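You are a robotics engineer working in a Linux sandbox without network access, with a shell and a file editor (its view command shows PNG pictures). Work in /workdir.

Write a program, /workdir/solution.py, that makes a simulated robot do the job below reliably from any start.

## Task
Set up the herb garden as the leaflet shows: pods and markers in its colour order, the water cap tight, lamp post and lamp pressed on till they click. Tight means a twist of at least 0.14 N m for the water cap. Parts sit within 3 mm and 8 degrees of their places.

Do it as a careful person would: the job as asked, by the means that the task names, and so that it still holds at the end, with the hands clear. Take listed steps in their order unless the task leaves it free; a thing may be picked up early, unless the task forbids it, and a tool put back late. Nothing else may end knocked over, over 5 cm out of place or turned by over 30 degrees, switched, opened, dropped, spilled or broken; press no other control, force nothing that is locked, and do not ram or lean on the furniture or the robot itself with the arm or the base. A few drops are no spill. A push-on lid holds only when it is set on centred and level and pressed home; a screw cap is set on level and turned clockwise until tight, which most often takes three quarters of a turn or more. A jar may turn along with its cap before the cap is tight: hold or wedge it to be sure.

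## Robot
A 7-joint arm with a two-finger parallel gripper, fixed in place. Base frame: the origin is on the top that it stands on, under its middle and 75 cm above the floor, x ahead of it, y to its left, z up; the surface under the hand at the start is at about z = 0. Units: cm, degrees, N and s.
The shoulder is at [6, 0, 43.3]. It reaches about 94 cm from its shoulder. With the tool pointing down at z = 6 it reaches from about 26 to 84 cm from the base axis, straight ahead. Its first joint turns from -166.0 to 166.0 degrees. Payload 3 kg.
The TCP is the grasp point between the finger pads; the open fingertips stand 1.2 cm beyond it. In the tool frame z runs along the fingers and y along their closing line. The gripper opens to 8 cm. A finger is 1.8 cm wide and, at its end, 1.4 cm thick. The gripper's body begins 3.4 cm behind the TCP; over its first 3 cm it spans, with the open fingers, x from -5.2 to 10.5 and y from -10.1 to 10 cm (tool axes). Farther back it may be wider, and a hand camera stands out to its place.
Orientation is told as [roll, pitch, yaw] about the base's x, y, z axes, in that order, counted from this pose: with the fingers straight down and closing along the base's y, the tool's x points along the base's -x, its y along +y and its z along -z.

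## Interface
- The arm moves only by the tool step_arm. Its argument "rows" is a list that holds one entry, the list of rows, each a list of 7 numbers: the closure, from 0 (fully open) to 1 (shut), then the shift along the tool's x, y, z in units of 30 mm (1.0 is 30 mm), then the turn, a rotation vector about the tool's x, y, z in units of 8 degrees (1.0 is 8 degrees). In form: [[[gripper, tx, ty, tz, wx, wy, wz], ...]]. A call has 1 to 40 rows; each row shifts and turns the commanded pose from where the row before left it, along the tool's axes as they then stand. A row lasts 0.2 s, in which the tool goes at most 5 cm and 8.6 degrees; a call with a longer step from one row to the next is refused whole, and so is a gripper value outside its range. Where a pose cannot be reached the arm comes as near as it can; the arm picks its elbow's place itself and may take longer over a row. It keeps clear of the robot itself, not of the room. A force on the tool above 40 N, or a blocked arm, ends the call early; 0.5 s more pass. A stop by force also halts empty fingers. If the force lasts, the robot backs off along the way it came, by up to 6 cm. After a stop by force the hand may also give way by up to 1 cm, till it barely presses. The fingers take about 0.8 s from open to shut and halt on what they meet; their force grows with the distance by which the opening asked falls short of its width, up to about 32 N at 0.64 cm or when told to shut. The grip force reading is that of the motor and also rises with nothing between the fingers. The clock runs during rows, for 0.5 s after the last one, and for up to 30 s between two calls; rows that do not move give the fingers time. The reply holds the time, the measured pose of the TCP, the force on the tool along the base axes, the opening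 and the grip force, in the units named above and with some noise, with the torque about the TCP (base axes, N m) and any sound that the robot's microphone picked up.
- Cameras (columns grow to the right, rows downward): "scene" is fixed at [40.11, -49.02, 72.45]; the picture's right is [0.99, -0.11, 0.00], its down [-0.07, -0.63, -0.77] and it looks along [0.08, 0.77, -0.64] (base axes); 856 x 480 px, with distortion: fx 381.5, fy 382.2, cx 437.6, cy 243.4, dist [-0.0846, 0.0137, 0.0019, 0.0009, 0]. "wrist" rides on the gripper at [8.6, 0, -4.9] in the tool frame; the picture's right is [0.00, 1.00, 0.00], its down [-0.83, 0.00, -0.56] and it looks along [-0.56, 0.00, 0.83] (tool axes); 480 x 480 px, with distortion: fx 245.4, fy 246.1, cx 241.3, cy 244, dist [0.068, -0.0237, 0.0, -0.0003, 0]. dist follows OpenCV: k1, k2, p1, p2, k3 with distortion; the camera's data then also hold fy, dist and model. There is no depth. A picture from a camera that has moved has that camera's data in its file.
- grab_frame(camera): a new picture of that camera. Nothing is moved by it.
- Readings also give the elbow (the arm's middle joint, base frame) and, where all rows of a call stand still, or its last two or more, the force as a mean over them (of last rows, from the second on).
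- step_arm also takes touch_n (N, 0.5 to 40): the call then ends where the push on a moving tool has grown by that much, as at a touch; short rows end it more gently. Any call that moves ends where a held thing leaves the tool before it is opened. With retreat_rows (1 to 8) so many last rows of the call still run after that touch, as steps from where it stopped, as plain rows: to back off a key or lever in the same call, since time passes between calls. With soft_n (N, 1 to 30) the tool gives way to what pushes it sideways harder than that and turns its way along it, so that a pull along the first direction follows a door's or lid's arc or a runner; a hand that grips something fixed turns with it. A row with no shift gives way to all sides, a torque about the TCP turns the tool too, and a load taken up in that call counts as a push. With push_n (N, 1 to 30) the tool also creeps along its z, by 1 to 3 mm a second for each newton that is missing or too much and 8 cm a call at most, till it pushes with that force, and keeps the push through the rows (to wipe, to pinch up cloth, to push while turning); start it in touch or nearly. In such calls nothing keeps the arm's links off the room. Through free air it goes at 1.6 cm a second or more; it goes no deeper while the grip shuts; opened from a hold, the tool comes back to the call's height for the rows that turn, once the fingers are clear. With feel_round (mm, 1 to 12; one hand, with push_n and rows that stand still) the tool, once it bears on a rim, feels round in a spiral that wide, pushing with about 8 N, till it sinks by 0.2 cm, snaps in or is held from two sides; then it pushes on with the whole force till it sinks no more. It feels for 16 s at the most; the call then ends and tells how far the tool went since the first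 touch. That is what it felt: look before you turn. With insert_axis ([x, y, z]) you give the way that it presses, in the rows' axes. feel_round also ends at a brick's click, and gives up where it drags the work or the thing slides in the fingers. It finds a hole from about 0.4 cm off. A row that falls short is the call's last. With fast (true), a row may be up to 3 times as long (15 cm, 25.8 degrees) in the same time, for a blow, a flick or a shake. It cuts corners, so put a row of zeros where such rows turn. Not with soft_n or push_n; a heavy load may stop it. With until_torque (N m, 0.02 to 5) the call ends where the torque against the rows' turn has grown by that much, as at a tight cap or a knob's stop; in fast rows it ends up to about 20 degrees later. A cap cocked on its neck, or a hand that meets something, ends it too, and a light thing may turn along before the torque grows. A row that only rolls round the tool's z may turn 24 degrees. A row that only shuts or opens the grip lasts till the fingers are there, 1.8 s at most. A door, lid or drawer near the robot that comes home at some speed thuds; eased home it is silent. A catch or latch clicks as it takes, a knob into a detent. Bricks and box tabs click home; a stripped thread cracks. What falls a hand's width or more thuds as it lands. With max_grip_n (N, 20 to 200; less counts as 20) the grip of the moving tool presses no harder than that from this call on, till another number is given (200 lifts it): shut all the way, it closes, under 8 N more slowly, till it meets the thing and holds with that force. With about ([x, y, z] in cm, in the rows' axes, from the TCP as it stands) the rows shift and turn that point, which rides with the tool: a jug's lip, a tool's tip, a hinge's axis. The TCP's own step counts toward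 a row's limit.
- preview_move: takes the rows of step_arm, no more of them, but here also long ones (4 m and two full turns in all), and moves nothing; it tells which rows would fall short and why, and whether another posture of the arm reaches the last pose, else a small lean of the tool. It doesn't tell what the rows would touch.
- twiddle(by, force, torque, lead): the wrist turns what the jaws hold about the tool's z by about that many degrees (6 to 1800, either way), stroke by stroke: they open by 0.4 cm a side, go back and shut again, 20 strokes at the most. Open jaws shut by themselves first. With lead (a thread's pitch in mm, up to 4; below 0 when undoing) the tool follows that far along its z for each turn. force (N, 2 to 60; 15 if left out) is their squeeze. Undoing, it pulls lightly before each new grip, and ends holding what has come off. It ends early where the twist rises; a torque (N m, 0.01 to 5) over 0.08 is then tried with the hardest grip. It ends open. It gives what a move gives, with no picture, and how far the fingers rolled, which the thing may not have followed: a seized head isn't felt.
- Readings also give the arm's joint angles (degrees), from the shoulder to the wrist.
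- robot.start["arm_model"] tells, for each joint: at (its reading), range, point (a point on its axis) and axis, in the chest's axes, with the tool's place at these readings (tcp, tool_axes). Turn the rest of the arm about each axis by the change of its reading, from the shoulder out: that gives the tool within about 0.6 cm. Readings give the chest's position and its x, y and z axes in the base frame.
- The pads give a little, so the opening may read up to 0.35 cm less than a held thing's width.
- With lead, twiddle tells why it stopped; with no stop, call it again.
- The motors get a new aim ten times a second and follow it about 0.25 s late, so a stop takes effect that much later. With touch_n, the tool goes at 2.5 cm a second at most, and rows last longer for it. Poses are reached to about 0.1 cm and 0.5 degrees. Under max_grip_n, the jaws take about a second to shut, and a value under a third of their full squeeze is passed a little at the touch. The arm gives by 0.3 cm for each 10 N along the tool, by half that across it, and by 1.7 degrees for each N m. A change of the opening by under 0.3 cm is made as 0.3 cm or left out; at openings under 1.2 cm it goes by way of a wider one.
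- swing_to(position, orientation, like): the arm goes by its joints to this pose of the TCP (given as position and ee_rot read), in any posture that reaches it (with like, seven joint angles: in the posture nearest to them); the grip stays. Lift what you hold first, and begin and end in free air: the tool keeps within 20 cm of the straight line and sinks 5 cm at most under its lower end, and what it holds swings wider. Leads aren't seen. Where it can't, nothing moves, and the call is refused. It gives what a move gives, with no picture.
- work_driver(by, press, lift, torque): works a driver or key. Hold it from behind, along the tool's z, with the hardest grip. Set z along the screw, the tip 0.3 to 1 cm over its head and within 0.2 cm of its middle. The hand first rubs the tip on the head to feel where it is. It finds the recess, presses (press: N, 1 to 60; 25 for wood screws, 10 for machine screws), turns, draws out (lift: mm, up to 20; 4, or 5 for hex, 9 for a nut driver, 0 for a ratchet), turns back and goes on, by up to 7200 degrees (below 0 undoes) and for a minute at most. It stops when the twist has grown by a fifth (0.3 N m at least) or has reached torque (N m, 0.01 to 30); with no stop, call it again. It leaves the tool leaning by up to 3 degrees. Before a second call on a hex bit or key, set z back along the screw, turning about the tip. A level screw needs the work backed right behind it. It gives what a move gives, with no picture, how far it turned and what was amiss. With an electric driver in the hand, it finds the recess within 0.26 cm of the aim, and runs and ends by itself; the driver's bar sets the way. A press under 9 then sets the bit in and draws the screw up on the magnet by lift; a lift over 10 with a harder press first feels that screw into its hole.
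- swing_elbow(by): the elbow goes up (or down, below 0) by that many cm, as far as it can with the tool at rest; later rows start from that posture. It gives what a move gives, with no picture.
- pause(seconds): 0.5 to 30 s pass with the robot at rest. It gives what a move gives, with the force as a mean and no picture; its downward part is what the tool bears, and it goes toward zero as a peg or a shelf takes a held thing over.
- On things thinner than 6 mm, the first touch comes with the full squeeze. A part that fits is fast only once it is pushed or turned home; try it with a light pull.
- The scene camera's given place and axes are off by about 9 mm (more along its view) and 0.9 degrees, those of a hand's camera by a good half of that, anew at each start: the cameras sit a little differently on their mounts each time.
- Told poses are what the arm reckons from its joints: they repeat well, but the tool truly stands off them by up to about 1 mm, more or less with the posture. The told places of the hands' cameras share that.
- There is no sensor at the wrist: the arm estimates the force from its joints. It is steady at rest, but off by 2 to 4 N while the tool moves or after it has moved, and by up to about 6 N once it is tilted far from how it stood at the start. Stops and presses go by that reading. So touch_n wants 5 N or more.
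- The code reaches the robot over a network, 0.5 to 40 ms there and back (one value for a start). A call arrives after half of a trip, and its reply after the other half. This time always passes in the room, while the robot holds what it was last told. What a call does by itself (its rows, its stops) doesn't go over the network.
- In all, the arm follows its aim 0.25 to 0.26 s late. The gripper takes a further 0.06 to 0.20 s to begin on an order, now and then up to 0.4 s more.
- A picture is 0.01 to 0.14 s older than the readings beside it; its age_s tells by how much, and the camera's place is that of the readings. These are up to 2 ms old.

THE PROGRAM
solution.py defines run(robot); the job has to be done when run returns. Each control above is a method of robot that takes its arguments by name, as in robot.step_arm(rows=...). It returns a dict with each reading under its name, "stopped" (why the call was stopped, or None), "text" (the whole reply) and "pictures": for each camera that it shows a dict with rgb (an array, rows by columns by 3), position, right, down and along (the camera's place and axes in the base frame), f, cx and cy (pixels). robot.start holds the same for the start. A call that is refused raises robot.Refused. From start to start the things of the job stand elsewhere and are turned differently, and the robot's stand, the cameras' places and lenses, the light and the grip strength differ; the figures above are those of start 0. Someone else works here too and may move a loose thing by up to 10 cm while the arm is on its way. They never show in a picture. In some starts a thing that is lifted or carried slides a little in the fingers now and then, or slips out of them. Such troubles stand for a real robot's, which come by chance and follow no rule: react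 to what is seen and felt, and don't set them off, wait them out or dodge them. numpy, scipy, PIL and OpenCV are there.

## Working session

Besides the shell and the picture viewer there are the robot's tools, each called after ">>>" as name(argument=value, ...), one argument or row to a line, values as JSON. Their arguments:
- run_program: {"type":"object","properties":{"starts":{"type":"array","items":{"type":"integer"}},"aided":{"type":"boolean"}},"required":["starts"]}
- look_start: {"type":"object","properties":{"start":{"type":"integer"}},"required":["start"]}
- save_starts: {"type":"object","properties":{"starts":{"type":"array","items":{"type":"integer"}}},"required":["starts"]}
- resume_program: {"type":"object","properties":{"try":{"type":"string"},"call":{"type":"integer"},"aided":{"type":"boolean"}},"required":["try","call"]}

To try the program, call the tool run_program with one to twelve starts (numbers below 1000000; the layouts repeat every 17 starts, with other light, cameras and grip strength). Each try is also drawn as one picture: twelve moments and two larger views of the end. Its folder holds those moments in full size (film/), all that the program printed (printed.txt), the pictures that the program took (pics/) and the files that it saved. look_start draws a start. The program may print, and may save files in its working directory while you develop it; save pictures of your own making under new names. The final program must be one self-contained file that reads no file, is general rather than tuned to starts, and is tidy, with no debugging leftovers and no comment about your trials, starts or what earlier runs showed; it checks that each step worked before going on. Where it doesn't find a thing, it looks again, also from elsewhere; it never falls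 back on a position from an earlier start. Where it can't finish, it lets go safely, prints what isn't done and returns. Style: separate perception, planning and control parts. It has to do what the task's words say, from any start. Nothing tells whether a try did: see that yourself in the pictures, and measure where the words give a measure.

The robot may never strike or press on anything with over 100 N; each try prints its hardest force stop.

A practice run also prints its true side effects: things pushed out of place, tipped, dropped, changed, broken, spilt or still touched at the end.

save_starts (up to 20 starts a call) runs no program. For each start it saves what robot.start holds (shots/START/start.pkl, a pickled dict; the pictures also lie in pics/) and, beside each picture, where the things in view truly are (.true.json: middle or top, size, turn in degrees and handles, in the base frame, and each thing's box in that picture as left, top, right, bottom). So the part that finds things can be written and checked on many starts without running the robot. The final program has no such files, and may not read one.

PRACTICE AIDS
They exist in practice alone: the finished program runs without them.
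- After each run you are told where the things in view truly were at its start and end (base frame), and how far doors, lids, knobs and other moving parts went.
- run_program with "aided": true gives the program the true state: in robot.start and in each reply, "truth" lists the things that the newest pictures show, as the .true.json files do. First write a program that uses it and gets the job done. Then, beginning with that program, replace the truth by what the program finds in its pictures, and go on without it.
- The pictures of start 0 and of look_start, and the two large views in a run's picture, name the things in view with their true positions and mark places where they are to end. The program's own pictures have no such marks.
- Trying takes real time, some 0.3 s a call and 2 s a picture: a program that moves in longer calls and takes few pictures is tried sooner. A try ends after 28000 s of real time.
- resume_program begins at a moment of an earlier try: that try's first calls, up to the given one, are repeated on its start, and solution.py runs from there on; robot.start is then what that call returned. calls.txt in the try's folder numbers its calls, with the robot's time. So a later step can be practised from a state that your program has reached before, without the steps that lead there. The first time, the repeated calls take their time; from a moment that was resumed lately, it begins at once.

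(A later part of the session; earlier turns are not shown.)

```bash
cd /workdir; cat src/40_perception.py
```

```text
# ======================================================================================
# Perception
# ======================================================================================

COARSE = 5          # pixels to a cell of a depth picture
PAD = 34
CELL = 0.6          # the size of the cells in which the work space is searched
# For each colour: its hue, how far the hue may stray, and the least saturation and brightness.
HUES = {'red': (2, 9, 0.42, 0.2), 'orange': (19.5, 5.5, 0.66, 0.25), 'yellow': (50, 12, 0.52, 0.22),
        'green': (135, 35, 0.3, 0.1), 'blue': (226, 14, 0.3, 0.3), 'purple': (272, 22, 0.28, 0.16)}


def ramp(value, zero, one):
    return np.clip((value - zero) / (one - zero), 0, 1)


def sample(image, uv):
    """The image's values at the places uv (last axis: column, row)."""
    count = uv.size // 2
    grid = np.zeros((count // 1024 + 1, 1024, 2), np.float32)
    grid.reshape(-1, 2)[:count] = uv.reshape(-1, 2)
    values = cv2.remap(image, grid, None, cv2.INTER_LINEAR, borderMode=cv2.BORDER_REPLICATE)
    return values.reshape(-1, *image.shape[2:])[:count].reshape(uv.shape[:-1] + image.shape[2:])


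@dataclass
class Eye:
    """The hand's camera: how it sits on its mount, and the gains that take its colour cast out."""
    mount: Pose = field(default_factory=Pose)
    balance: np.ndarray = field(default_factory=lambda: np.ones(3, np.float32))


class View:
    """A picture of the hand's camera."""

    def __init__(self, eye, picture, tool, opening):
        self.eye, self.tool = eye, tool
        u, _, vt = np.linalg.svd(np.array([picture['right'], picture['down'], picture['along']], float).T)
        self.told = Pose(picture['position'], u @ vt)
        self.focal = np.array([picture['f'], picture.get('fy', picture['f'])], float)
        self.centre = np.array([picture['cx'], picture['cy']], float)
        self.distortion = np.array(picture.get('dist', np.zeros(5)), float)
        self.rgb = cv2.GaussianBlur(np.asarray(picture['rgb'], np.float32) / 255, (0, 0), 0.6)
        self.size = np.array(self.rgb.shape[1::-1])
        self.hand = Obstacles([s.placed(tool) for s in hand_solids(opening)])
        self.tints = {}

    @property
    def camera(self):
        return self.told * self.eye.mount

    def project(self, points, camera=None):
        local = (camera or self.camera).inv()(points)
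        flat = np.clip(local[..., :2] / np.maximum(local[..., 2:], 0.01), -1.3, 1.3)
        x, y = flat[..., 0], flat[..., 1]
        k1, k2, p1, p2, k3 = self.distortion
        r2 = x * x + y * y
        radial = 1 + r2 * (k1 + r2 * (k2 + r2 * k3))
        bent = np.stack([x * radial + 2 * p1 * x * y + p2 * (r2 + 2 * x * x),
                         y * radial + 2 * p2 * x * y + p1 * (r2 + 2 * y * y)], -1)
        return np.where(local[..., 2:] > 1, bent * self.focal + self.centre, -99.0)

    def frames(self, uv):
        return ((uv > 3) & (uv < self.size - 4)).all(-1)

    def sees(self, points, things, grow=0.12):
        eye = self.camera.p
        return (self.frames(self.project(points)) & (self.hand.entry(eye, points, 0.15) > 1).all(0)
                & (things.entry(eye, points, grow) > 1).all(0))

    def depths(self, things, grow):
        """A coarse picture of how far each ray goes before it meets one of the things."""
        grid = np.stack(np.meshgrid(*[np.arange(COARSE / 2, n, COARSE) for n in self.size]), -1)
        matrix = np.array([[self.focal[0], 0, self.centre[0]], [0, self.focal[1], self.centre[1]], [0, 0, 1]])
        flat = cv2.undistortPoints(grid.reshape(-1, 1, 2), matrix, self.distortion)[:, 0]
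        rays = self.camera(unit(np.c_[flat, np.ones(len(flat))]))
        return things.entry(self.camera.p, rays, grow).min(0, initial=999).reshape(grid.shape[:2])

    def tint(self, name):
        """How well each pixel agrees with a tint, from 0 to 1."""
        if name not in self.tints:
            self.tints[name] = tint_map(self.rgb * self.eye.balance, name).astype(np.float32)
        return self.tints[name]

    def slopes(self, name):
        """The gradient of a tint's picture."""
        if (name, 'slopes') not in self.tints:
            self.tints[name, 'slopes'] = np.dstack(np.gradient(cv2.GaussianBlur(self.tint(name), (0, 0), 0.8))[::-1])
        return self.tints[name, 'slopes']

    def outline(self, corners, pose, spacing=4.0):
        """Points on the outline of a convex body (in its frame), and the outward directions in the picture."""
        local = (self.camera.inv() * pose)(corners)
        flat = local[:, :2] / np.maximum(local[:, 2:], 0.5) * self.focal
        loop = cv2.convexHull(flat.astype(np.float32), returnPoints=False)[:, 0]
        loop = np.r_[loop, loop[0]]
        length = np.r_[0, np.cumsum(np.linalg.norm(np.diff(flat[loop], axis=0), axis=1) + 1e-9)]
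        count = int(np.clip(length[-1] / spacing, 8, 120))
        at = (np.arange(count) + 0.5) * length[-1] / count
        k = np.searchsorted(length, at) - 1
        a, b = corners[loop[k]], corners[loop[k + 1]]
        points = a + ((at - length[k]) / (length[k + 1] - length[k]))[:, None] * (b - a)
        tangent = unit(self.project(pose(points + 0.02 * unit(b - a))) - self.project(pose(points)))
        return points, tangent[:, ::-1] * [1, -1]

    def edges(self, uv, normals, tint, reach):
        """How far along each normal the likeliest edge of a patch of that tint lies, and how clear it is."""
        steps = np.arange(-np.ceil(reach) - 2.5, np.ceil(reach) + 2.6, 0.5)
        places = uv[:, None] + normals[:, None] * steps[:, None]
        colours, member = sample(self.rgb, places), sample(self.tint(tint), places)
        change = np.linalg.norm(colours[:, 5:-3] - colours[:, 3:-5], axis=2)
        level = (colours[:, 8:] + colours[:, :-8]).mean(2) / 2
        contrast = np.linalg.norm(colours[:, 7:-1] - colours[:, 1:-7], axis=2) / (level + 0.12)
        polarity = 1.0 if tint == 'any' else ramp(member[:, :-8] - member[:, 8:], 0.0, 0.2)
        steps, clear = steps[5:-5], (ramp(contrast, 0.06, 0.3) * polarity)[:, 1:-1]
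        before, here, after = change[:, :-2], change[:, 1:-1], change[:, 2:]
        clear *= (here >= before) & (here > after)
        rows, best = np.arange(len(uv)), (clear * here ** 0.5 * np.exp(-(steps / reach) ** 2)).argmax(1)
        before, here, after = before[rows, best], here[rows, best], after[rows, best]
        return steps[best] + 0.25 * np.clip((before - after) / np.minimum(before - 2 * here + after, -1e-9), -1, 1), clear[rows, best]


def tint_map(rgb, name):
    hue, saturation, value = np.moveaxis(cv2.cvtColor(rgb, cv2.COLOR_RGB2HSV), 2, 0)
    blueness = (rgb[..., 2] - rgb[..., 0]) / (value + 0.1)
    if name in HUES:
        middle, stray, vivid, bright = HUES[name]
        return (ramp(abs((hue - middle + 180) % 360 - 180), 1.2 * stray, 0.7 * stray)
                * ramp(saturation, vivid - 0.08, vivid + 0.08) * ramp(value, 0.6 * bright, 1.2 * bright))
    if name == 'black':
        return ramp(np.log(value + 0.04), np.log(0.42), np.log(0.09))
    if name == 'glass':
        return ramp(blueness, -0.35, 0.16) * ramp(value, 0.15, 0.5) * ramp(saturation * (blueness > 0), 0.5, 0.35)
    if name == 'white':
        return ramp(value, 0.35, 0.75) * ramp(saturation + 0.2 * (blueness < 0), 0.5, 0.3)
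    return 1 - np.sqrt(value) if name == 'any' else 1 - value


@dataclass
class Contour:
    """The visible part of one body's outline in one view."""
    view: View
    body: Body
    points: np.ndarray
    normals: np.ndarray


def contours_of(looks, pose, views, things, floor=-np.inf):
    found = []
    for view in views:
        if not view.frames(view.project(pose(looks.corners))).any():
            continue
        eye = pose.inv()(view.camera.p)
        for k, body in enumerate(looks.bodies):
            points, normals = view.outline(body.corners, pose)
            keep = view.sees(pose(points), things) & looks.shows(k, eye, points) & (pose(points)[:, 2] > floor)
            if keep.sum() > 2:
                found.append(Contour(view, body, points[keep], normals[keep]))
    return found


def find_edges(contour, pose, reach):
    """The edges near a contour: their places in the picture, their offsets and how clear they are."""
    view, points = contour.view, pose(contour.points)
    uv = view.project(points)
    pixels = np.clip(reach * view.focal[0] / np.linalg.norm(points.mean(0) - view.camera.p), 1.6, 25)
    offsets, clear = view.edges(uv, contour.normals, contour.body.tint, pixels)
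    return uv + offsets[:, None] * contour.normals, offsets, clear, pixels


def fit(looks, views, things, model, count, reaches, floor=-np.inf):
    """Fits the outlines to the edges in the views. model(x) gives the pose and the camera's mount for
    count numbers x that are expected to be about 0, give or take 1. Returns the numbers."""
    x = np.zeros(count)
    eye = views[0].eye
    for reach in reaches:
        pose, eye.mount = model(x)
        trials = [model(x + 1e-3 * e) for e in np.eye(count)]
        errors, slopes, weights, scales = [], [], [], []
        for c in contours_of(looks, pose, views, things, floor):
            target, offsets, clear, pixels = find_edges(c, pose, reach)
            moved = np.array([c.view.project(p(c.points), c.view.told * mount) for p, mount in trials])
            slopes.append((((moved - target) * c.normals).sum(2) + offsets).T / 1e-3)
            errors.append(offsets)
            weights.append(clear * c.body.weight)
            scales.append(np.full(len(clear), 0.25 + pixels / 5))
        if not errors:
            break
        errors, slopes, weights, scales = map(np.concatenate, (errors, slopes, weights, scales))
        step = np.zeros(count)
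        for widen in (3, 2, 1, 1, 1):
            w = weights / (1 + ((errors - slopes @ step) / (widen * scales)) ** 2) / (2 * scales) ** 2
            step = np.linalg.solve(slopes.T * w @ slopes + np.eye(count), slopes.T * w @ errors - x)
        x += step
    eye.mount = model(x)[1]
    return x


@dataclass
class Match:
    """How well a thing at some pose agrees with the pictures."""
    share: float                # of its visible outline that lies on edges
    hits: float                 # the number of such points
    views: int                  # in how many views most of what is visible does so


def match_of(looks, pose, views, things, floor=-np.inf):
    hits, totals = np.zeros((2, len(views)))
    for c in contours_of(looks, pose, views, things, floor):
        _, offsets, clear, pixels = find_edges(c, pose, 0.1)
        hits[views.index(c.view)] += c.body.weight * (clear * ramp(abs(offsets) / pixels, 1.1, 0.5)).sum()
        totals[views.index(c.view)] += c.body.weight * len(clear)
    return Match(hits.sum() / (totals.sum() + 3), hits.sum(), int((hits > 0.4 * totals + 2).sum()))


def shifted(pose, motion, centre):
    """The pose after a shift and a turn (six numbers) about a point."""
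    return pose.turned(turn(motion[3:]), centre).moved(motion[:3])


def fit_trough(views, trough, things, reaches, with_mount):
    """The trough's pose from its openings; with views from many sides, the camera's mount as well."""
    mount = views[0].eye.mount
    spread = np.r_[1.0, 1.0, 0.01 if with_mount else 0.5, 0, 0, 2.0, np.repeat([0.5, 0.6], 3) * with_mount]

    def model(x):
        x = x * spread
        return shifted(trough, x[:6], trough.p), mount * Pose(x[6:9], turn(x[9:]))

    return model(fit(TROUGH_LOOKS, views, things, model, 12, reaches))[0]


def find_trough(view):
    """Looks for the trough's row of holes in one view."""
    step, radius = 0.15, HOLE_RADIUS
    xs, ys = np.arange(*AREA[0], step), np.arange(*AREA[1], step)
    plane = np.stack([*np.meshgrid(xs, ys), np.full((len(ys), len(xs)), BOARD_TOP + TROUGH_HEIGHT)], -1)
    uv = view.project(plane)
    grey = cv2.GaussianBlur(sample(view.rgb.mean(2), uv), (0, 0), 1.5)
    slope = np.array(np.gradient(grey))[::-1]
    slope *= view.frames(uv) / (np.linalg.norm(slope, axis=0) + 0.01)
    offset = np.array(np.meshgrid(*[np.arange(-18, 19) * step] * 2))
    rim = np.exp(-((np.hypot(*offset) - radius) / step) ** 2)
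    roundness = sum(cv2.filter2D(s, -1, o / radius * rim / rim.sum()) for s, o in zip(slope, offset))
    peaks = (roundness > 0.55) & (roundness == cv2.dilate(roundness, np.ones((21, 21))))
    holes = plane[peaks][np.argsort(-roundness[peaks])[:8]]
    found = []
    for first, last in itertools.permutations(holes, 2):
        if abs(np.linalg.norm(first - last) / np.linalg.norm(HOLES[0] - HOLES[-1]) - 1) < 0.08:
            R = turn_onto(Y, first - last) if (first - last)[1] > 0 else turn_onto(-Y, first - last) @ about(2, 180)
            guess = Pose((first + last) / 2 - R @ (HOLES[0] + HOLES[-1]) / 2, R)
            pose = fit_trough([view], guess, Obstacles([]), (0.8, 0.5, 0.3, 0.2), False)
            found.append((match_of(TROUGH_LOOKS, pose, [view], Obstacles([])).share, pose))
    support, pose = max(found, key=lambda f: f[0], default=(0, None))
    return Pose([*pose.p[:2], BOARD_TOP + TROUGH_HEIGHT], pose.R) if support > 0.72 else None


def balance_of(views, trough):
    """The gains that make the trough's top grey."""
    points = trough([(x, y, 0) for x in (-3.3, 2.8) for y in range(-10, 17, 2)])
    white = np.median(np.vstack([sample(v.rgb, v.project(points))[v.sees(points, Obstacles([]))] for v in views]), 0)
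    return (white.mean() / white).astype(np.float32)


def floor_of(part):
    return part.pose.p[2] + part.depth + 0.1 if part.depth else -np.inf


def fit_part(part, views, things, reaches, spread=None, frame=None):
    """The part moved to where its outlines fit best, and the match there. The spread tells how far it may shift
    along and turn about the axes of the frame; without one it keeps resting as it does."""
    frame = frame or Pose(part.pose(part.looks.anchor))
    if spread is None:
        spread = (1, 1, 0, 0, 0, 0 if part.kind.round else 12) if abs(part.pose.R[2, 2]) > 0.99 else (1, 1, 0.15, 3, 3, 15)
    free = np.diag(spread)[np.flatnonzero(spread)]
    mount = views[0].eye.mount

    def model(x):
        motion = x @ free
        return shifted(part.pose, np.r_[frame.R @ motion[:3], frame.R @ motion[3:]], frame.p), mount

    pose = model(fit(part.looks, views, things, model, len(free), reaches, floor_of(part)))[0]
    return replace(part, pose=pose), match_of(part.looks, pose, views, things, floor_of(part))


def sweep(part, views, things, reach, step=0.15):
    """The part slid over its top to where its outlines lie best on edges, and the share of them that then do."""
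    line = np.arange(-int(reach / step), int(reach / step) + 1) * step
    shifts = np.stack(np.meshgrid(line, line), -1).reshape(-1, 2).astype(np.float32)
    score, total = np.zeros(len(shifts)), 8.0
    for c in contours_of(part.looks, part.pose, views, things, floor_of(part)):
        every = 1 + len(c.points) // 40
        points, normals = part.pose(c.points[::every]), c.normals[::every].astype(np.float32)
        uv = c.view.project(points)
        rates = np.array([(c.view.project(points + axis) - c.view.project(points - axis)).ravel() / 2 for axis in (X, Y)])
        slopes = sample(c.view.slopes(c.body.tint), uv + (shifts @ rates).reshape(len(shifts), -1, 2))
        fall = -(slopes[..., 0] * normals[:, 0] + slopes[..., 1] * normals[:, 1])
        evidence = np.tanh(abs(fall) / 0.03) if c.body.tint == 'any' else np.tanh(np.maximum(fall, -0.02) / 0.07)
        score += every * c.body.weight * evidence.sum(1)
        total += every * c.body.weight * len(points)
    best = (score / total - 0.01 * (shifts ** 2).sum(1) / reach ** 2).argmax()
    return replace(part, pose=part.pose.moved(np.r_[shifts[best], 0])), score[best] / total


@functools.lru_cache(None)
def rests_of(kind):
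    """The ways in which a kind of part can rest with its anchor over the origin: the pose and the depth in a holder,
    points that then show the part's tint and points round them that don't."""
    looks = looks_of(kind, 'own')
    found = []
    for tilt, depth in [(tilt, 0.0) for tilt in kind.tilts] + [(0 * Y, kind.holder)] * (kind.holder > 0):
        R = turn(tilt)
        standing = abs(R[2, 2]) > 0.99
        corners = looks.corners @ R.T
        pose = Pose(-(R @ looks.anchor) * [1, 1, 0] - (corners[:, 2].min() - 0.2 * (kind is MARKER and standing)) * Z, R)
        bodies = [b for b in looks.bodies if b.tint == looks.tint or not standing and b.tint == 'any']
        bodies = bodies[:1] if kind is DOME and standing else bodies
        corners = pose(np.vstack([b.corners for b in bodies]))
        points = np.random.default_rng(0).uniform(corners.min(0) - 1.5, corners.max(0) + 1.5, (20000, 3))
        points = points[points[:, 2] > depth]
        distance = Obstacles([b.solid.placed(pose) for b in bodies]).distance(points)
        inner = points[distance < 0.15 + 0.3 * distance.min()][:40]
        outer = points[(abs(distance - 1.0) < 0.2) & (points[:, 2] > inner[:, 2].mean())][:40]
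        turns = [0] if standing and kind.round else range(0, 180 if standing else 360, 6 if kind in (LAMP, POST) else 15)
        found += [(Pose(R=about(2, yaw)) * pose, depth, inner @ about(2, yaw).T, outer @ about(2, yaw).T) for yaw in turns]
    return found


class Search:
    """Finds parts in views from several sides. Each cell of the space gets the share of the views in which it
    shows a tint; where these fit the shape of a resting part, the part's outlines are fitted to the pictures."""

    def __init__(self, views, area=AREA):
        self.views = views
        self.low = np.r_[area[:, 0], 0.3]
        axes = [np.arange(a, b, CELL) for a, b in zip(self.low, np.r_[area[:, 1], 19.0])]
        cells = np.stack(np.meshgrid(*axes, indexing='ij'), -1)
        self.shape, cells = cells.shape[:3], cells.reshape(-1, 3)
        self.sights = []
        for view in views:
            uv = view.project(cells)
            inside = np.flatnonzero(view.frames(uv))
            column, row = (uv[inside] // COARSE).astype(int).T
            self.sights.append((inside, uv[inside].astype(np.float32), row * (view.size[0] // COARSE) + column,
                                np.linalg.norm(cells[inside] - view.camera.p, axis=1).astype(np.float32)))

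    def votes(self, tint, scene):
        tints = {'white', 'glass'} if tint in ('white', 'glass') else {tint}
        alike = [s for part in scene.parts for s in part.solids() if any(b.tint in tints for b in part.looks.bodies)]
        alike += [s.placed(scene.trough) for s in [LEAFLET] + TROUGH_SOLIDS * (tint in ('white', 'glass'))]
        alike += STAND * (tint in ('black', 'white', 'glass'))
        things, alike = scene.obstacles(), Obstacles(alike)
        total, count = np.zeros((2, np.prod(self.shape)), np.float32)
        for view, (inside, uv, ray, distance) in zip(self.views, self.sights):
            depth = np.minimum(view.depths(things, 0.0), view.depths(view.hand, 0.25))
            depth[view.depths(alike, 0.3) < depth + 0.5] = 0
            seen = distance < depth.ravel()[ray]
            total[inside] += seen * sample(ramp(view.tint(tint), 0.45, 0.8), uv)
            count[inside] += seen
        return (total / (count + 0.5)).reshape(self.shape)

    def guesses(self, kind, colour, scene):
        """Poses in which the part may rest, the likeliest first; a few for each spot."""
        looks = looks_of(kind, colour)
        votes = self.votes(looks.tint, scene)
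        columns = np.argwhere(votes.max(2) > 0.4)
        xy = self.low[:2] + CELL * columns
        votes = np.pad(votes, PAD)
        strides = np.array(votes.strides) // votes.itemsize
        found = []
        for level, valid in scene.levels(xy, 0.6):
            base = (columns[valid] + PAD) @ strides[:2] + PAD * strides[2]
            for pose, depth, *points in rests_of(kind) if valid.any() else []:
                if depth and level != BOARD_TOP:
                    continue
                inner, outer = [votes.take(base[:, None] + np.rint((p + (level - self.low[2]) * Z) / CELL).astype(int) @ strides)
                                for p in points]
                score = inner.mean(1) - 0.6 * outer.mean(1)
                found += [(score[k], xy[valid][k], level, pose, depth) for k in np.argsort(-score)[:250] if score[k] > 0.1]
        places, spots = np.zeros((0, 2)), []
        for score, place, level, pose, depth in sorted(found, key=lambda f: -f[0]):
            near = np.flatnonzero(np.hypot(*(places - place).T) < 2.4)
            if not len(near):
                places, near = np.vstack([places, place]), [len(spots)]
                spots.append({})
            rivals = spots[near[0]].setdefault((level, round(pose.R[2, 2], 1), round(pose.R[2, 1], 1)), [])
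            if len(rivals) < (1 if abs(pose.R[2, 2]) > 0.99 and kind.round else 3):
                if all((pose.R * other.pose.R).sum() < 2.6 for _, other in rivals):
                    rivals.append((score, Part(kind, pose.moved(np.r_[place, level]), colour, depth)))
        spots = [sorted(sum(spot.values(), []), key=lambda f: -f[0]) for spot in spots]
        return [[part for score, part in spot if score > 0.35 * spot[0][0]] for spot in spots]

    def find(self, kind, colour, count, scene):
        """Up to so many parts of a kind that are not yet in the scene."""
        things, found = scene.obstacles(), []
        for guesses in self.guesses(kind, colour, scene)[:count + 6]:
            if any(np.linalg.norm(guesses[0].middle - part.middle) < 3 for part, _ in found):
                continue
            swept = sorted((sweep(guess, self.views, things, 2.2) for guess in guesses), key=lambda f: -f[1])
            fits = [fit_part(part, self.views, things, (0.5, 0.3, 0.2, 0.1)) for part, score in swept[:3] if score > 0.7 * swept[0][1]]
            if not fits:
                continue
            part, match = max(fits, key=lambda f: f[1].share + 0.05 * f[0].upright)
            if DEBUG: print('      ', part, part.middle, 'tilt %.0f' % angle_between(part.pose.R[:, 2], Z), match, [(round(f[1], 2), round(angle_between(f[0].pose.R[:, 2], Z))) for f in swept[:5]])
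            if match.share > 0.4 and match.views > 1 and things.distance(part.middle) > -0.3:
                found.append((part, match))
            if sum(match.share > 0.62 for _, match in found) >= count:
                break
        best = []
        for part, _ in sorted(found, key=lambda f: -f[1].share):
            if len(best) < count and all(np.linalg.norm(part.middle - other.middle) > 3 for other in best):
                best.append(part)
        return best
```

```bash
cd /workdir; cat src/50_planning.py src/60_control.py
```

```text
# ======================================================================================
# Planning
# ======================================================================================

HAND_MARGIN, FINGER_MARGIN, ARM_MARGIN, SWING_MARGIN = 0.3, 0.15, 1.0, 1.3
JOINT_WEIGHT = np.array([1.0, 1.0, 1.0, 1.0, 0.7, 0.7, 0.4])


@dataclass
class Grasp:
    pose: Pose                  # the tool in the part's frame
    width: float
    merit: float


@dataclass
class Access:
    """A way of the tool from free air down to a pose, and the postures in which the arm can go it."""
    way: list
    postures: np.ndarray


@dataclass
class Transfer:
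    grasp: Grasp
    opening: float
    pick: Access
    goal: Pose
    place: Access
    score: float


@functools.lru_cache(None)
def fingers(opening):
    return Cloud(finger_skin(opening), cell=1.3)


def opening_for(kind, width):
    return round(min(width + 2 * kind.spare, FULL_OPENING), 1)


def contact_points(solid, heading):
    """Where the two pads meet a solid when they close along its y turned by heading; and the width."""
    z = spaced(-solid.half[2], solid.half[2], 0.05 if heading % 90 else 0.1)
    outline = (np.array([[0, solid.half[0], 0]]) @ about(2, heading).T if solid.round else
               loft_skin([(-solid.half[0], solid.half[0], -solid.half[1], solid.half[1], 0)] * 2, 0.15))
    along = outline @ about(2, heading)[:, 1]
    side = np.array([p + h * Z for p in outline[along > along.max() - 1e-3] for h in z])
    return solid.pose(side), solid.pose(side * [-1, -1, 1]), 2 * along.max()


def grip_span(side, p, R):
    """The extent of the contact that lies well inside the pad, for each TCP place p."""
    local = (side - p[:, None]) @ R
    x, z = local[..., 0], local[..., 2]
    on_pad = (abs(x) < 0.78) & (abs(z - PAD_MIDDLE) < PAD_HALF - 0.08)
    extent = [np.where(on_pad, v, -9).max(1) - np.where(on_pad, v, 9).min(1) for v in (x, z)]
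    return np.where(on_pad.any(1), np.hypot(*extent), 0)


@functools.lru_cache(None)
def grasps_of(kind):
    """The ways to hold a kind of part. Round parts may be held from any side; one side is listed."""
    body = Obstacles(kind.solids)
    headings = [(0, 0)] if kind.round else itertools.product([a + b for a in kind.across for b in (0, 180)], kind.skews)
    found = []
    for (across, skew), solid in itertools.product(headings, [kind.solids[k] for k in kind.holds]):
        if skew and across % 180:
            continue
        left, right, width = contact_points(solid, across + skew)
        top = solid.pose.p[2] + solid.half[2]
        reach = 0 if kind.round else solid.half[0 if across % 180 == 0 else 1]
        step = 0.06 if skew else 0.2 if reach < 0.5 else 0.3
        sideways = [-0.4, 0, 0.4] if kind.round else spaced(-reach - 0.6, reach + 0.6, step)
        heights = top + np.r_[np.arange(0.8, -0.6, -max(step, 0.2)), np.arange(-0.8, -min(3.0, 2 * solid.half[2]), -0.6)]
        p = np.array([(u, 0, h) for u in sideways for h in heights]) @ about(2, across + skew).T
        for pitch in kind.pitches:
            R = about(2, across + skew) @ about(1, pitch) @ DOWN
            span = np.minimum(grip_span(left, p, R), grip_span(right, p, R))
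            off_middle = np.hypot(*(p + PAD_MIDDLE * R[:, 2])[:, :2].T)
            merit = (np.minimum(span, 1.3) - 4 * np.exp(-span / 0.35) - 0.5 * off_middle
                     - abs(pitch) / 50 - abs(skew) / 25)
            usable = np.flatnonzero((span > 0.25) & (span < (1.05 if skew else 9)))
            axes = np.broadcast_to(R, (len(usable), 3, 3))
            free = body.clearance(HAND, p[usable], axes, 1.0) > 0.6
            free &= body.clearance(fingers(round(width + 0.4, 1)), p[usable], axes, 0.3) > 0.1
            found += [Grasp(Pose(p[k], R), width, merit[k]) for k in usable[free]]
    return found


def ease_of(obstacles, p, R, opening):
    """A score for how freely the hand stands at each pose; minus infinity where it does not fit."""
    ease = np.full(len(p), -np.inf)
    body = body_room(p, R)
    k = np.flatnonzero(body > 0)
    tips = obstacles.clearance(fingers(opening), p[k], R[k], 1.0)
    k, tips = k[tips > FINGER_MARGIN], tips[tips > FINGER_MARGIN]
    hand = obstacles.clearance(HAND, p[k], R[k], 2.5)
    ease[k] = np.where(hand > HAND_MARGIN, -6 * np.exp(-hand / 0.7) - 6 * np.exp(-tips / 0.2)
                       - 2 * np.exp(-body[k] / 0.3), -np.inf)
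    return ease


def posture_cost(q):
    """Postures near joint limits, with a lying upper arm or a twisted elbow cost more."""
    return (60 * np.exp(-joint_room(q) / 8) + 0.5 * np.maximum(abs(q[:, 2]) - 45, 0) + 3 * np.maximum(q[:, 3] - 158, 0)
            + 1.5 * np.maximum(-q[:, 1] - 25, 0) + 25 * np.exp(-(q[:, 1] / 4) ** 2))


def arm_room(obstacles, q):
    """The clearance of the arm's links from the room and from the hand's camera."""
    centres, radii = arm_balls(q)
    R, elbow, _, tcp = link_frames(q)
    camera = tcp + R[6] @ (CAMERA.p - Z)
    own = (np.linalg.norm(centres - camera[:, None], axis=2) - radii - 2.0).min(1)
    return np.minimum.reduce([(obstacles.distance(centres) - radii).min(1), own, obstacles.distance(elbow) - 8])


def bearable(q):
    return (joint_room(q) > 3) & (q[..., 1] > -60) & (abs(q[..., 2]) < 125)


def swingable(q):
    return bearable(q) & (q[..., 3] < 164.5)


def strain_of(p, R):
    """For each pose and each family of postures, the cost of the easiest one; infinite if there is none."""
    q, index = solve_postures(p, R, 6.0)
    keep = bearable(q) & (family_of(q) >= 0)
    q, index = q[keep], index[keep]
    strain = np.full((len(p), 3), np.inf)
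    np.minimum.at(strain, (index, family_of(q)), posture_cost(q))
    return strain / 50


def sound_postures(obstacles, tool, step=4.0):
    q = postures(tool, step)
    q = q[swingable(q)]
    return q[arm_room(obstacles, q) > ARM_MARGIN] if len(q) else q


def along(way, step, turn_step):
    """The poses along a way, with no longer steps than given."""
    poses = [way[0]]
    for a, b in zip(way, way[1:]):
        shift, angle = a.gap_to(b)
        count = int(np.ceil(max(shift / step, angle / turn_step, 1e-6)))
        poses += [a.toward(b, (k + 1) / count) for k in range(count)]
    return poses


def followers(obstacles, way):
    """The postures at a way's first pose from which the arm can follow it with little self-motion."""
    poses = along(way, 2.0, 8.0)
    first = q = sound_postures(obstacles, poses[0], 3.0)
    for pose in poses[1:]:
        every = postures(pose, 1.0)
        if not len(q) or not len(every):
            return first[:0]
        change = np.linalg.norm(every - q[:, None], axis=2)
        q = every[change.argmin(1)]
        keep = (change.min(1) < 22) & (joint_room(q) > 2.5) & (arm_room(obstacles, q) > ARM_MARGIN)
        first, q = first[keep], q[keep]
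    return first


def find_access(obstacles, tool, opening, kind, part_pose, depth, family):
    """A way between a pose at a part and free air, for the open hand and for the hand with the part."""
    held = tool.inv() * part_pose
    drawn = tool.moved((depth + 0.6) * Z)
    outward = unit((tool.p - SHOULDER) * [1, 1, 0])
    at = stacked([tool])
    hand_limit = min(0.8 * obstacles.clearance(HAND, *at, 1.0)[0], 0.7)
    finger_limit = min(0.8 * obstacles.clearance(fingers(opening), *at, 1.0)[0], 0.4)
    rise = max(7.0 - depth, 2.0)
    legs = [Z, unit(Z + 0.5 * outward), unit(Z - tool.R[:, 2]), unit(Z + outward), unit(Z + 0.6 * Y), unit(Z - 0.6 * Y)]
    upright = turn_of(turn_onto(tool.R[:, 2], -Z))
    rightings = (0, 0.8) if 10 < np.linalg.norm(upright) < 35 else (0,)
    for righting, length, leg in itertools.product(rightings, (rise, rise + 4, rise / 2), legs):
        way = [drawn.moved(length * leg).turned(turn(righting * upright)), drawn, tool]
        if not (family_of(sound_postures(obstacles, way[0])) == family).any():
            continue
        poses = along(way, 0.5, 3.0)
        p, R = stacked(poses)
        carried = stacked([t * held for t in along(way[:2], 0.5, 3.0)])
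        hand, tips = obstacles.clearance(HAND, p, R, 2.0), obstacles.clearance(fingers(opening), p, R, 2.0)
        load = obstacles.clearance(kind.cloud, *carried, 2.0)
        body = body_room(p, R)
        if (body.min() > 0 and hand.min() > hand_limit and tips.min() > finger_limit
                and load.min() > 0.25 and min(hand[0], tips[0], load[0], body[0]) > SWING_MARGIN):
            q = followers(obstacles, way)
            q = q[family_of(q) == family]
            if len(q):
                return Access(way, q)
    return None


class Site:
    """The poses of the tool at a part, with a score for each grasp, each family of postures and each side."""

    def __init__(self, obstacles, kind, part_poses, depth, grasps, bias):
        self.obstacles, self.kind, self.depth, self.grasps = obstacles, kind, depth, grasps
        self.part_poses, self.bias = part_poses, bias
        self.scores = np.zeros((len(grasps), 3, len(part_poses)))
        self.rated = np.zeros(len(grasps), bool)
        self.accesses = {}

    def best(self):
        return self.scores.max(2)

    def rate(self, indices):
        indices = indices[~self.rated[indices]]
        self.rated[indices] = True
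        openings = np.array([opening_for(self.kind, self.grasps[k].width) for k in indices])
        sp, sR = stacked(self.part_poses)
        for opening in set(openings):
            ks = indices[openings == opening]
            gp, gR = stacked([self.grasps[k].pose for k in ks])
            p, R = np.einsum('sij,gj->gsi', sR, gp) + sp, sR[None] @ gR[:, None]
            p, R = p.reshape(-1, 3), R.reshape(-1, 3, 3)
            scores = np.repeat((ease_of(self.obstacles, p, R, opening) - self.bias(p, R))[:, None], 3, 1)
            fit = np.isfinite(scores[:, 0])
            scores[fit] -= strain_of(p[fit] + max(self.depth + 2.0, 5.0) * Z, R[fit])
            self.scores[ks] = scores.reshape(len(ks), -1, 3).transpose(0, 2, 1)

    def access(self, k, family):
        """The access for a grasp from its best side; if there is none, that side and its like are marked down."""
        side = self.scores[k, family].argmax()
        if (k, family, side) not in self.accesses:
            grasp, pose = self.grasps[k], self.part_poses[side]
            self.accesses[k, family, side] = find_access(self.obstacles, pose * grasp.pose, opening_for(self.kind, grasp.width),
                                                         self.kind, pose, self.depth, family)
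        if self.accesses[k, family, side] is None:
            alike = [j for j, g in enumerate(self.grasps) if np.array_equal(g.pose.R, self.grasps[k].pose.R)]
            self.scores[alike, family, side] -= 1.0
            self.scores[k, family, side] = -np.inf
        return self.accesses[k, family, side], self.part_poses[side]


def awkwardness(p, R):
    """The arm is most at ease with the camera toward its base."""
    inward = unit((SHOULDER - p) * [1, 1, 0])
    return 0.3 * (1 - (R[:, :, 0] * inward).sum(1))


def sides_of(kind, pose):
    if not kind.round:
        return [pose]
    if pose.R[2, 2] > 0.7 or pose.R[2, 2] < -0.7:
        return [pose * Pose(R=about(2, a)) for a in range(0, 360, 10)]
    level = unit(np.cross(Z, pose.R[:, 2]))
    pose = Pose(pose.p, np.c_[np.cross(level, pose.R[:, 2]), level, pose.R[:, 2]])
    return [pose * Pose(R=about(2, a + b)) for a in (0, 180) for b in (0, -10, 10)]


def plan_transfer(scene, part, goals, lead, worst=-np.inf, banned=()):
    """The best grasp with which a part can be taken and set down at one of the goals."""
    kind, obstacles = part.kind, scene.obstacles(without=part)
    grasps = grasps_of(kind)
    merits = np.array([g.merit for g in grasps])

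    def shunned(p, R):
        near = [(np.linalg.norm(p - t.p, axis=1) < 2) & ((R * t.R).sum((1, 2)) > 2.95) for t in banned]
        return awkwardness(p, R) + 3 * np.sum(near, axis=0)

    pick = Site(obstacles, kind, sides_of(kind, part.pose), part.depth, grasps, shunned)
    place = Site(obstacles, kind, [s for goal in goals for s in sides_of(kind, goal)], lead, grasps, shunned)
    failures = 0
    while failures < 60:
        by_family = merits[:, None] + pick.best() + place.best()
        totals = by_family.max(1)
        order = np.argsort(-totals)
        k = order[0]
        if totals[k] <= worst:
            break
        unrated = next((site for site in (pick, place) if not site.rated[k]), None)
        if unrated:
            hopeful = order[(totals[order] > worst) & (pick.rated[order] == (unrated is place)) & ~unrated.rated[order]]
            unrated.rate(hopeful[:max(4, 300 // len(unrated.part_poses))])
            continue
        family = by_family[k].argmax()
        way_in, side = pick.access(k, family)
        way_out, goal = place.access(k, family) if way_in else (None, None)
        if way_out:
            spin = part.pose.inv() * side
            grasp = Grasp(spin * grasps[k].pose, grasps[k].width, grasps[k].merit)
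            return Transfer(grasp, opening_for(kind, grasp.width), way_in, goal * spin.inv(), way_out, totals[k])
        failures += 1
    return None


def gentle_stops(a, b):
    """The ends of the pieces into which a swing is cut so that a load hardly sways in any."""
    share = np.linspace(0, 1, 9)[:, None]
    for count in range(1, 6):
        stops = np.linspace(a, b, count + 1)
        ups = [link_frames(s + share * (t - s))[0][6][:, 2] for s, t in zip(stops, stops[1:])]
        if all((up * unit(up[0] + share * (up[-1] - up[0]))).sum(1).min() > np.cos(np.radians(6.5)) for up in ups):
            break
    return list(stops[1:])


class Router:
    """Finds swings of the arm that keep the hand, its load and the links off all things."""

    def __init__(self, obstacles, opening, load=None):
        self.obstacles = obstacles
        self.clouds = [HAND, fingers(opening)] + ([load] if load else [])
        self.loaded = load is not None
        self.random = np.random.default_rng(0)
        self.refused = []

    def room(self, q):
        R, _, _, p = link_frames(q)
        room = np.minimum(arm_room(self.obstacles, q), body_room(p, R[6]) + SWING_MARGIN)
        for cloud in self.clouds:
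            if room.min() > 0:
                room = np.minimum(room, self.obstacles.clearance(cloud, p, R[6], 3.5))
        return room

    def is_free(self, a, b):
        """Whether the swing from a to b is short and keeps more clearance the farther it is from its ends."""
        travel = abs(b - a) @ [0.9, 0.9, 0.7, 0.7, 0.4, 0.4, 0.25]
        share = np.linspace(0, 1, int(travel / 2.0) + 3)
        q = a + share[:, None] * (b - a)
        p = link_frames(q)[3]
        if (np.linalg.norm(p - p[0] - share[:, None] * (p[-1] - p[0]), axis=1).max() > 14
                or p[:, 2].min() < min(p[0, 2], p[-1, 2]) - 3):
            return False
        if len(q) > 12 and self.room(q[3:-3:6]).min() < 0.3:
            return False
        room = self.room(q)
        needed = np.minimum.reduce([np.full(len(q), SWING_MARGIN), room[0] - 0.2 + 0.1 * share * travel,
                                    room[-1] - 0.2 + 0.1 * (1 - share) * travel])
        return bool((room >= needed).all() and room.min() > 0)

    def via(self, a, b):
        """A random posture in free air, more or less between two others."""
        share = self.random.uniform(-0.1, 1.1)
        middle = a + np.clip(share, 0, 1) * (b - a)
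        tool = tool_at(middle)
        if self.random.random() < 0.3:
            q = middle + self.random.normal(0, 15, 7)
        else:
            shift = self.random.normal(0, 3, 3) + self.random.uniform(0, 14) * Z
            shift += self.random.uniform(0, 1) * max(34 - off_axis(tool.p), 0) * unit((tool.p - SHOULDER) * [1, 1, 0])
            upright = turn(self.random.uniform(0, 0.8) * turn_of(turn_onto(tool.R[:, 2], -Z)))
            options = postures(tool.moved(shift).turned(upright), 6.0)
            options = options[swingable(options)]
            if not len(options):
                return None
            q = options[(abs(options - middle) @ JOINT_WEIGHT + posture_cost(options)).argmin()]
        sound = swingable(q) and all(abs(q - other).max() >= 8 for other in self.refused)
        if self.loaded and family_of(a) == family_of(b) != family_of(q):
            return None
        return q if sound and self.room(q[None])[0] > 2 * SWING_MARGIN else None

    def route(self, start, goals):
        """Postures that lead from the start to one of the goals, or None."""
        for q in self.refused:
            goals = goals[abs(goals - q).max(1) >= 8]
        if not len(goals):
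            return None
        goals = goals[np.argsort(abs(goals - start) @ JOINT_WEIGHT * 0.3 + posture_cost(goals))]
        distinct = [goals[0]]
        for q in goals:
            if len(distinct) < 3 and abs(q - np.array(distinct)).max(1).min() > 35:
                distinct.append(q)
        for goal in distinct:
            if self.is_free(start, goal):
                return self.stops([start, goal])
            trees = [[start]], [[goal]]
            for _ in range(70):
                q = self.via(start, goal)
                if q is None:
                    continue
                links = []
                for tree in trees:
                    near = sorted(tree, key=lambda path: abs(path[-1] - q) @ JOINT_WEIGHT + 40 * len(path))[:2]
                    links.append(next((path for path in near if self.is_free(path[-1], q)), None))
                    if links[-1]:
                        tree.append(links[-1] + [q])
                if all(links):
                    return self.stops(links[0] + [q] + links[1][::-1])
        return None

    def stops(self, path):
        for k in range(len(path) - 2, 0, -1):
            if len(path) > 3 and self.is_free(path[k - 1], path[k + 1]):
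                path = path[:k] + path[k + 1:]
        return [q for a, b in zip(path, path[1:]) for q in (gentle_stops(a, b) if self.loaded else [b])]


# ======================================================================================
# Control
# ======================================================================================

class Trouble(Exception):
    """A step did not go as planned."""


def reading_pose(reply):
    return Pose(reply['position'], Rotation.from_euler('xyz', reply['ee_rot'], degrees=True).as_matrix() @ DOWN)


class Arm:
    """Moves the arm, and keeps track of the pose that it was last told (its aim)."""

    def __init__(self, robot):
        self.robot = robot
        self.note(robot.start)
        self.aim = self.tool
        self.closure = 1 - self.gap / FULL_OPENING

    def note(self, reply):
        self.reply = reply
        self.tool = reading_pose(reply)
        self.q = np.array(reply['joint angles'], float)
        self.gap = float(reply['finger_gap'])
        self.force = np.array(reply['contact_force'], float)

    def rows_through(self, poses):
        rows = []
        for a, b in zip(poses, poses[1:]):
            step = a.inv() * b
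            rows.append([float(v) for v in (np.clip(self.closure, 0, 1), *(step.p / 3), *(turn_of(step.R) / 8))])
        return rows

    def still(self, count):
        return self.rows_through([self.aim] * (count + 1))

    def run(self, rows, **options):
        self.note(self.robot.step_arm(rows=[rows], **options))

    def follow(self, poses, **options):
        """Goes through the poses, one a row. False if it was stopped or fell short."""
        poses = [self.aim] + list(poses)
        for k in range(0, len(poses) - 1, 40):
            stretch = poses[k:k + 41]
            self.run(self.rows_through(stretch), **options)
            shift, angle = self.tool.gap_to(stretch[-1])
            if self.reply['stopped'] or shift > 0.6 or angle > 2.5:
                self.aim = self.tool
                return False
            self.aim = stretch[-1]
        return True

    def glide(self, way, step=1.2, **options):
        return self.follow(along([self.aim] + list(way), step, min(5.0, 8 * step))[1:], **options)

    def can_glide(self, way):
        rows = self.rows_through(along([self.aim] + list(way), 2.0, 7.0))
        return 'every row is in reach' in self.robot.preview_move(rows=[rows[:40]])['text']

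    def settle(self, target, point=(0, 0, 0), tolerance=0.04):
        """Trims the aim till the point (tool frame) stands where it would with the tool at the target."""
        for _ in range(4):
            error = target(point) - self.tool(point)
            if np.linalg.norm(error[:2]) < tolerance and abs(error[2]) < 2 * tolerance:
                break
            self.follow([self.aim.moved(0.7 * error)] * 2)

    def swing(self, q):
        target = tool_at(q)
        angles = Rotation.from_matrix(target.R @ DOWN).as_euler('xyz', degrees=True)
        self.note(self.robot.swing_to(position=target.p.tolist(), orientation=angles.tolist(), like=q.tolist()))
        shift, angle = self.tool.gap_to(target)
        arrived = not self.reply['stopped'] and shift < 0.6 and angle < 2.5
        self.aim = target if arrived else self.tool
        return arrived

    def trace(self, q):
        """Takes the tool along the way of a swing by rows; the arm then picks its posture itself."""
        travel = abs(q - self.q) @ [1.0, 1.0, 1.0, 1.0, 0.5, 0.5, 0.5]
        way = [tool_at(s) for s in np.linspace(self.q, q, int(travel / 6) + 2)[1:]]
        return self.can_glide(way) and self.glide(way, 2.5)

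    def open_to(self, opening):
        self.closure = 1 - opening / FULL_OPENING
        if abs(self.gap - opening) > 0.1:
            self.run(self.still(2))

    def shut(self):
        self.closure = 1.0
        self.run(self.still(3))
```

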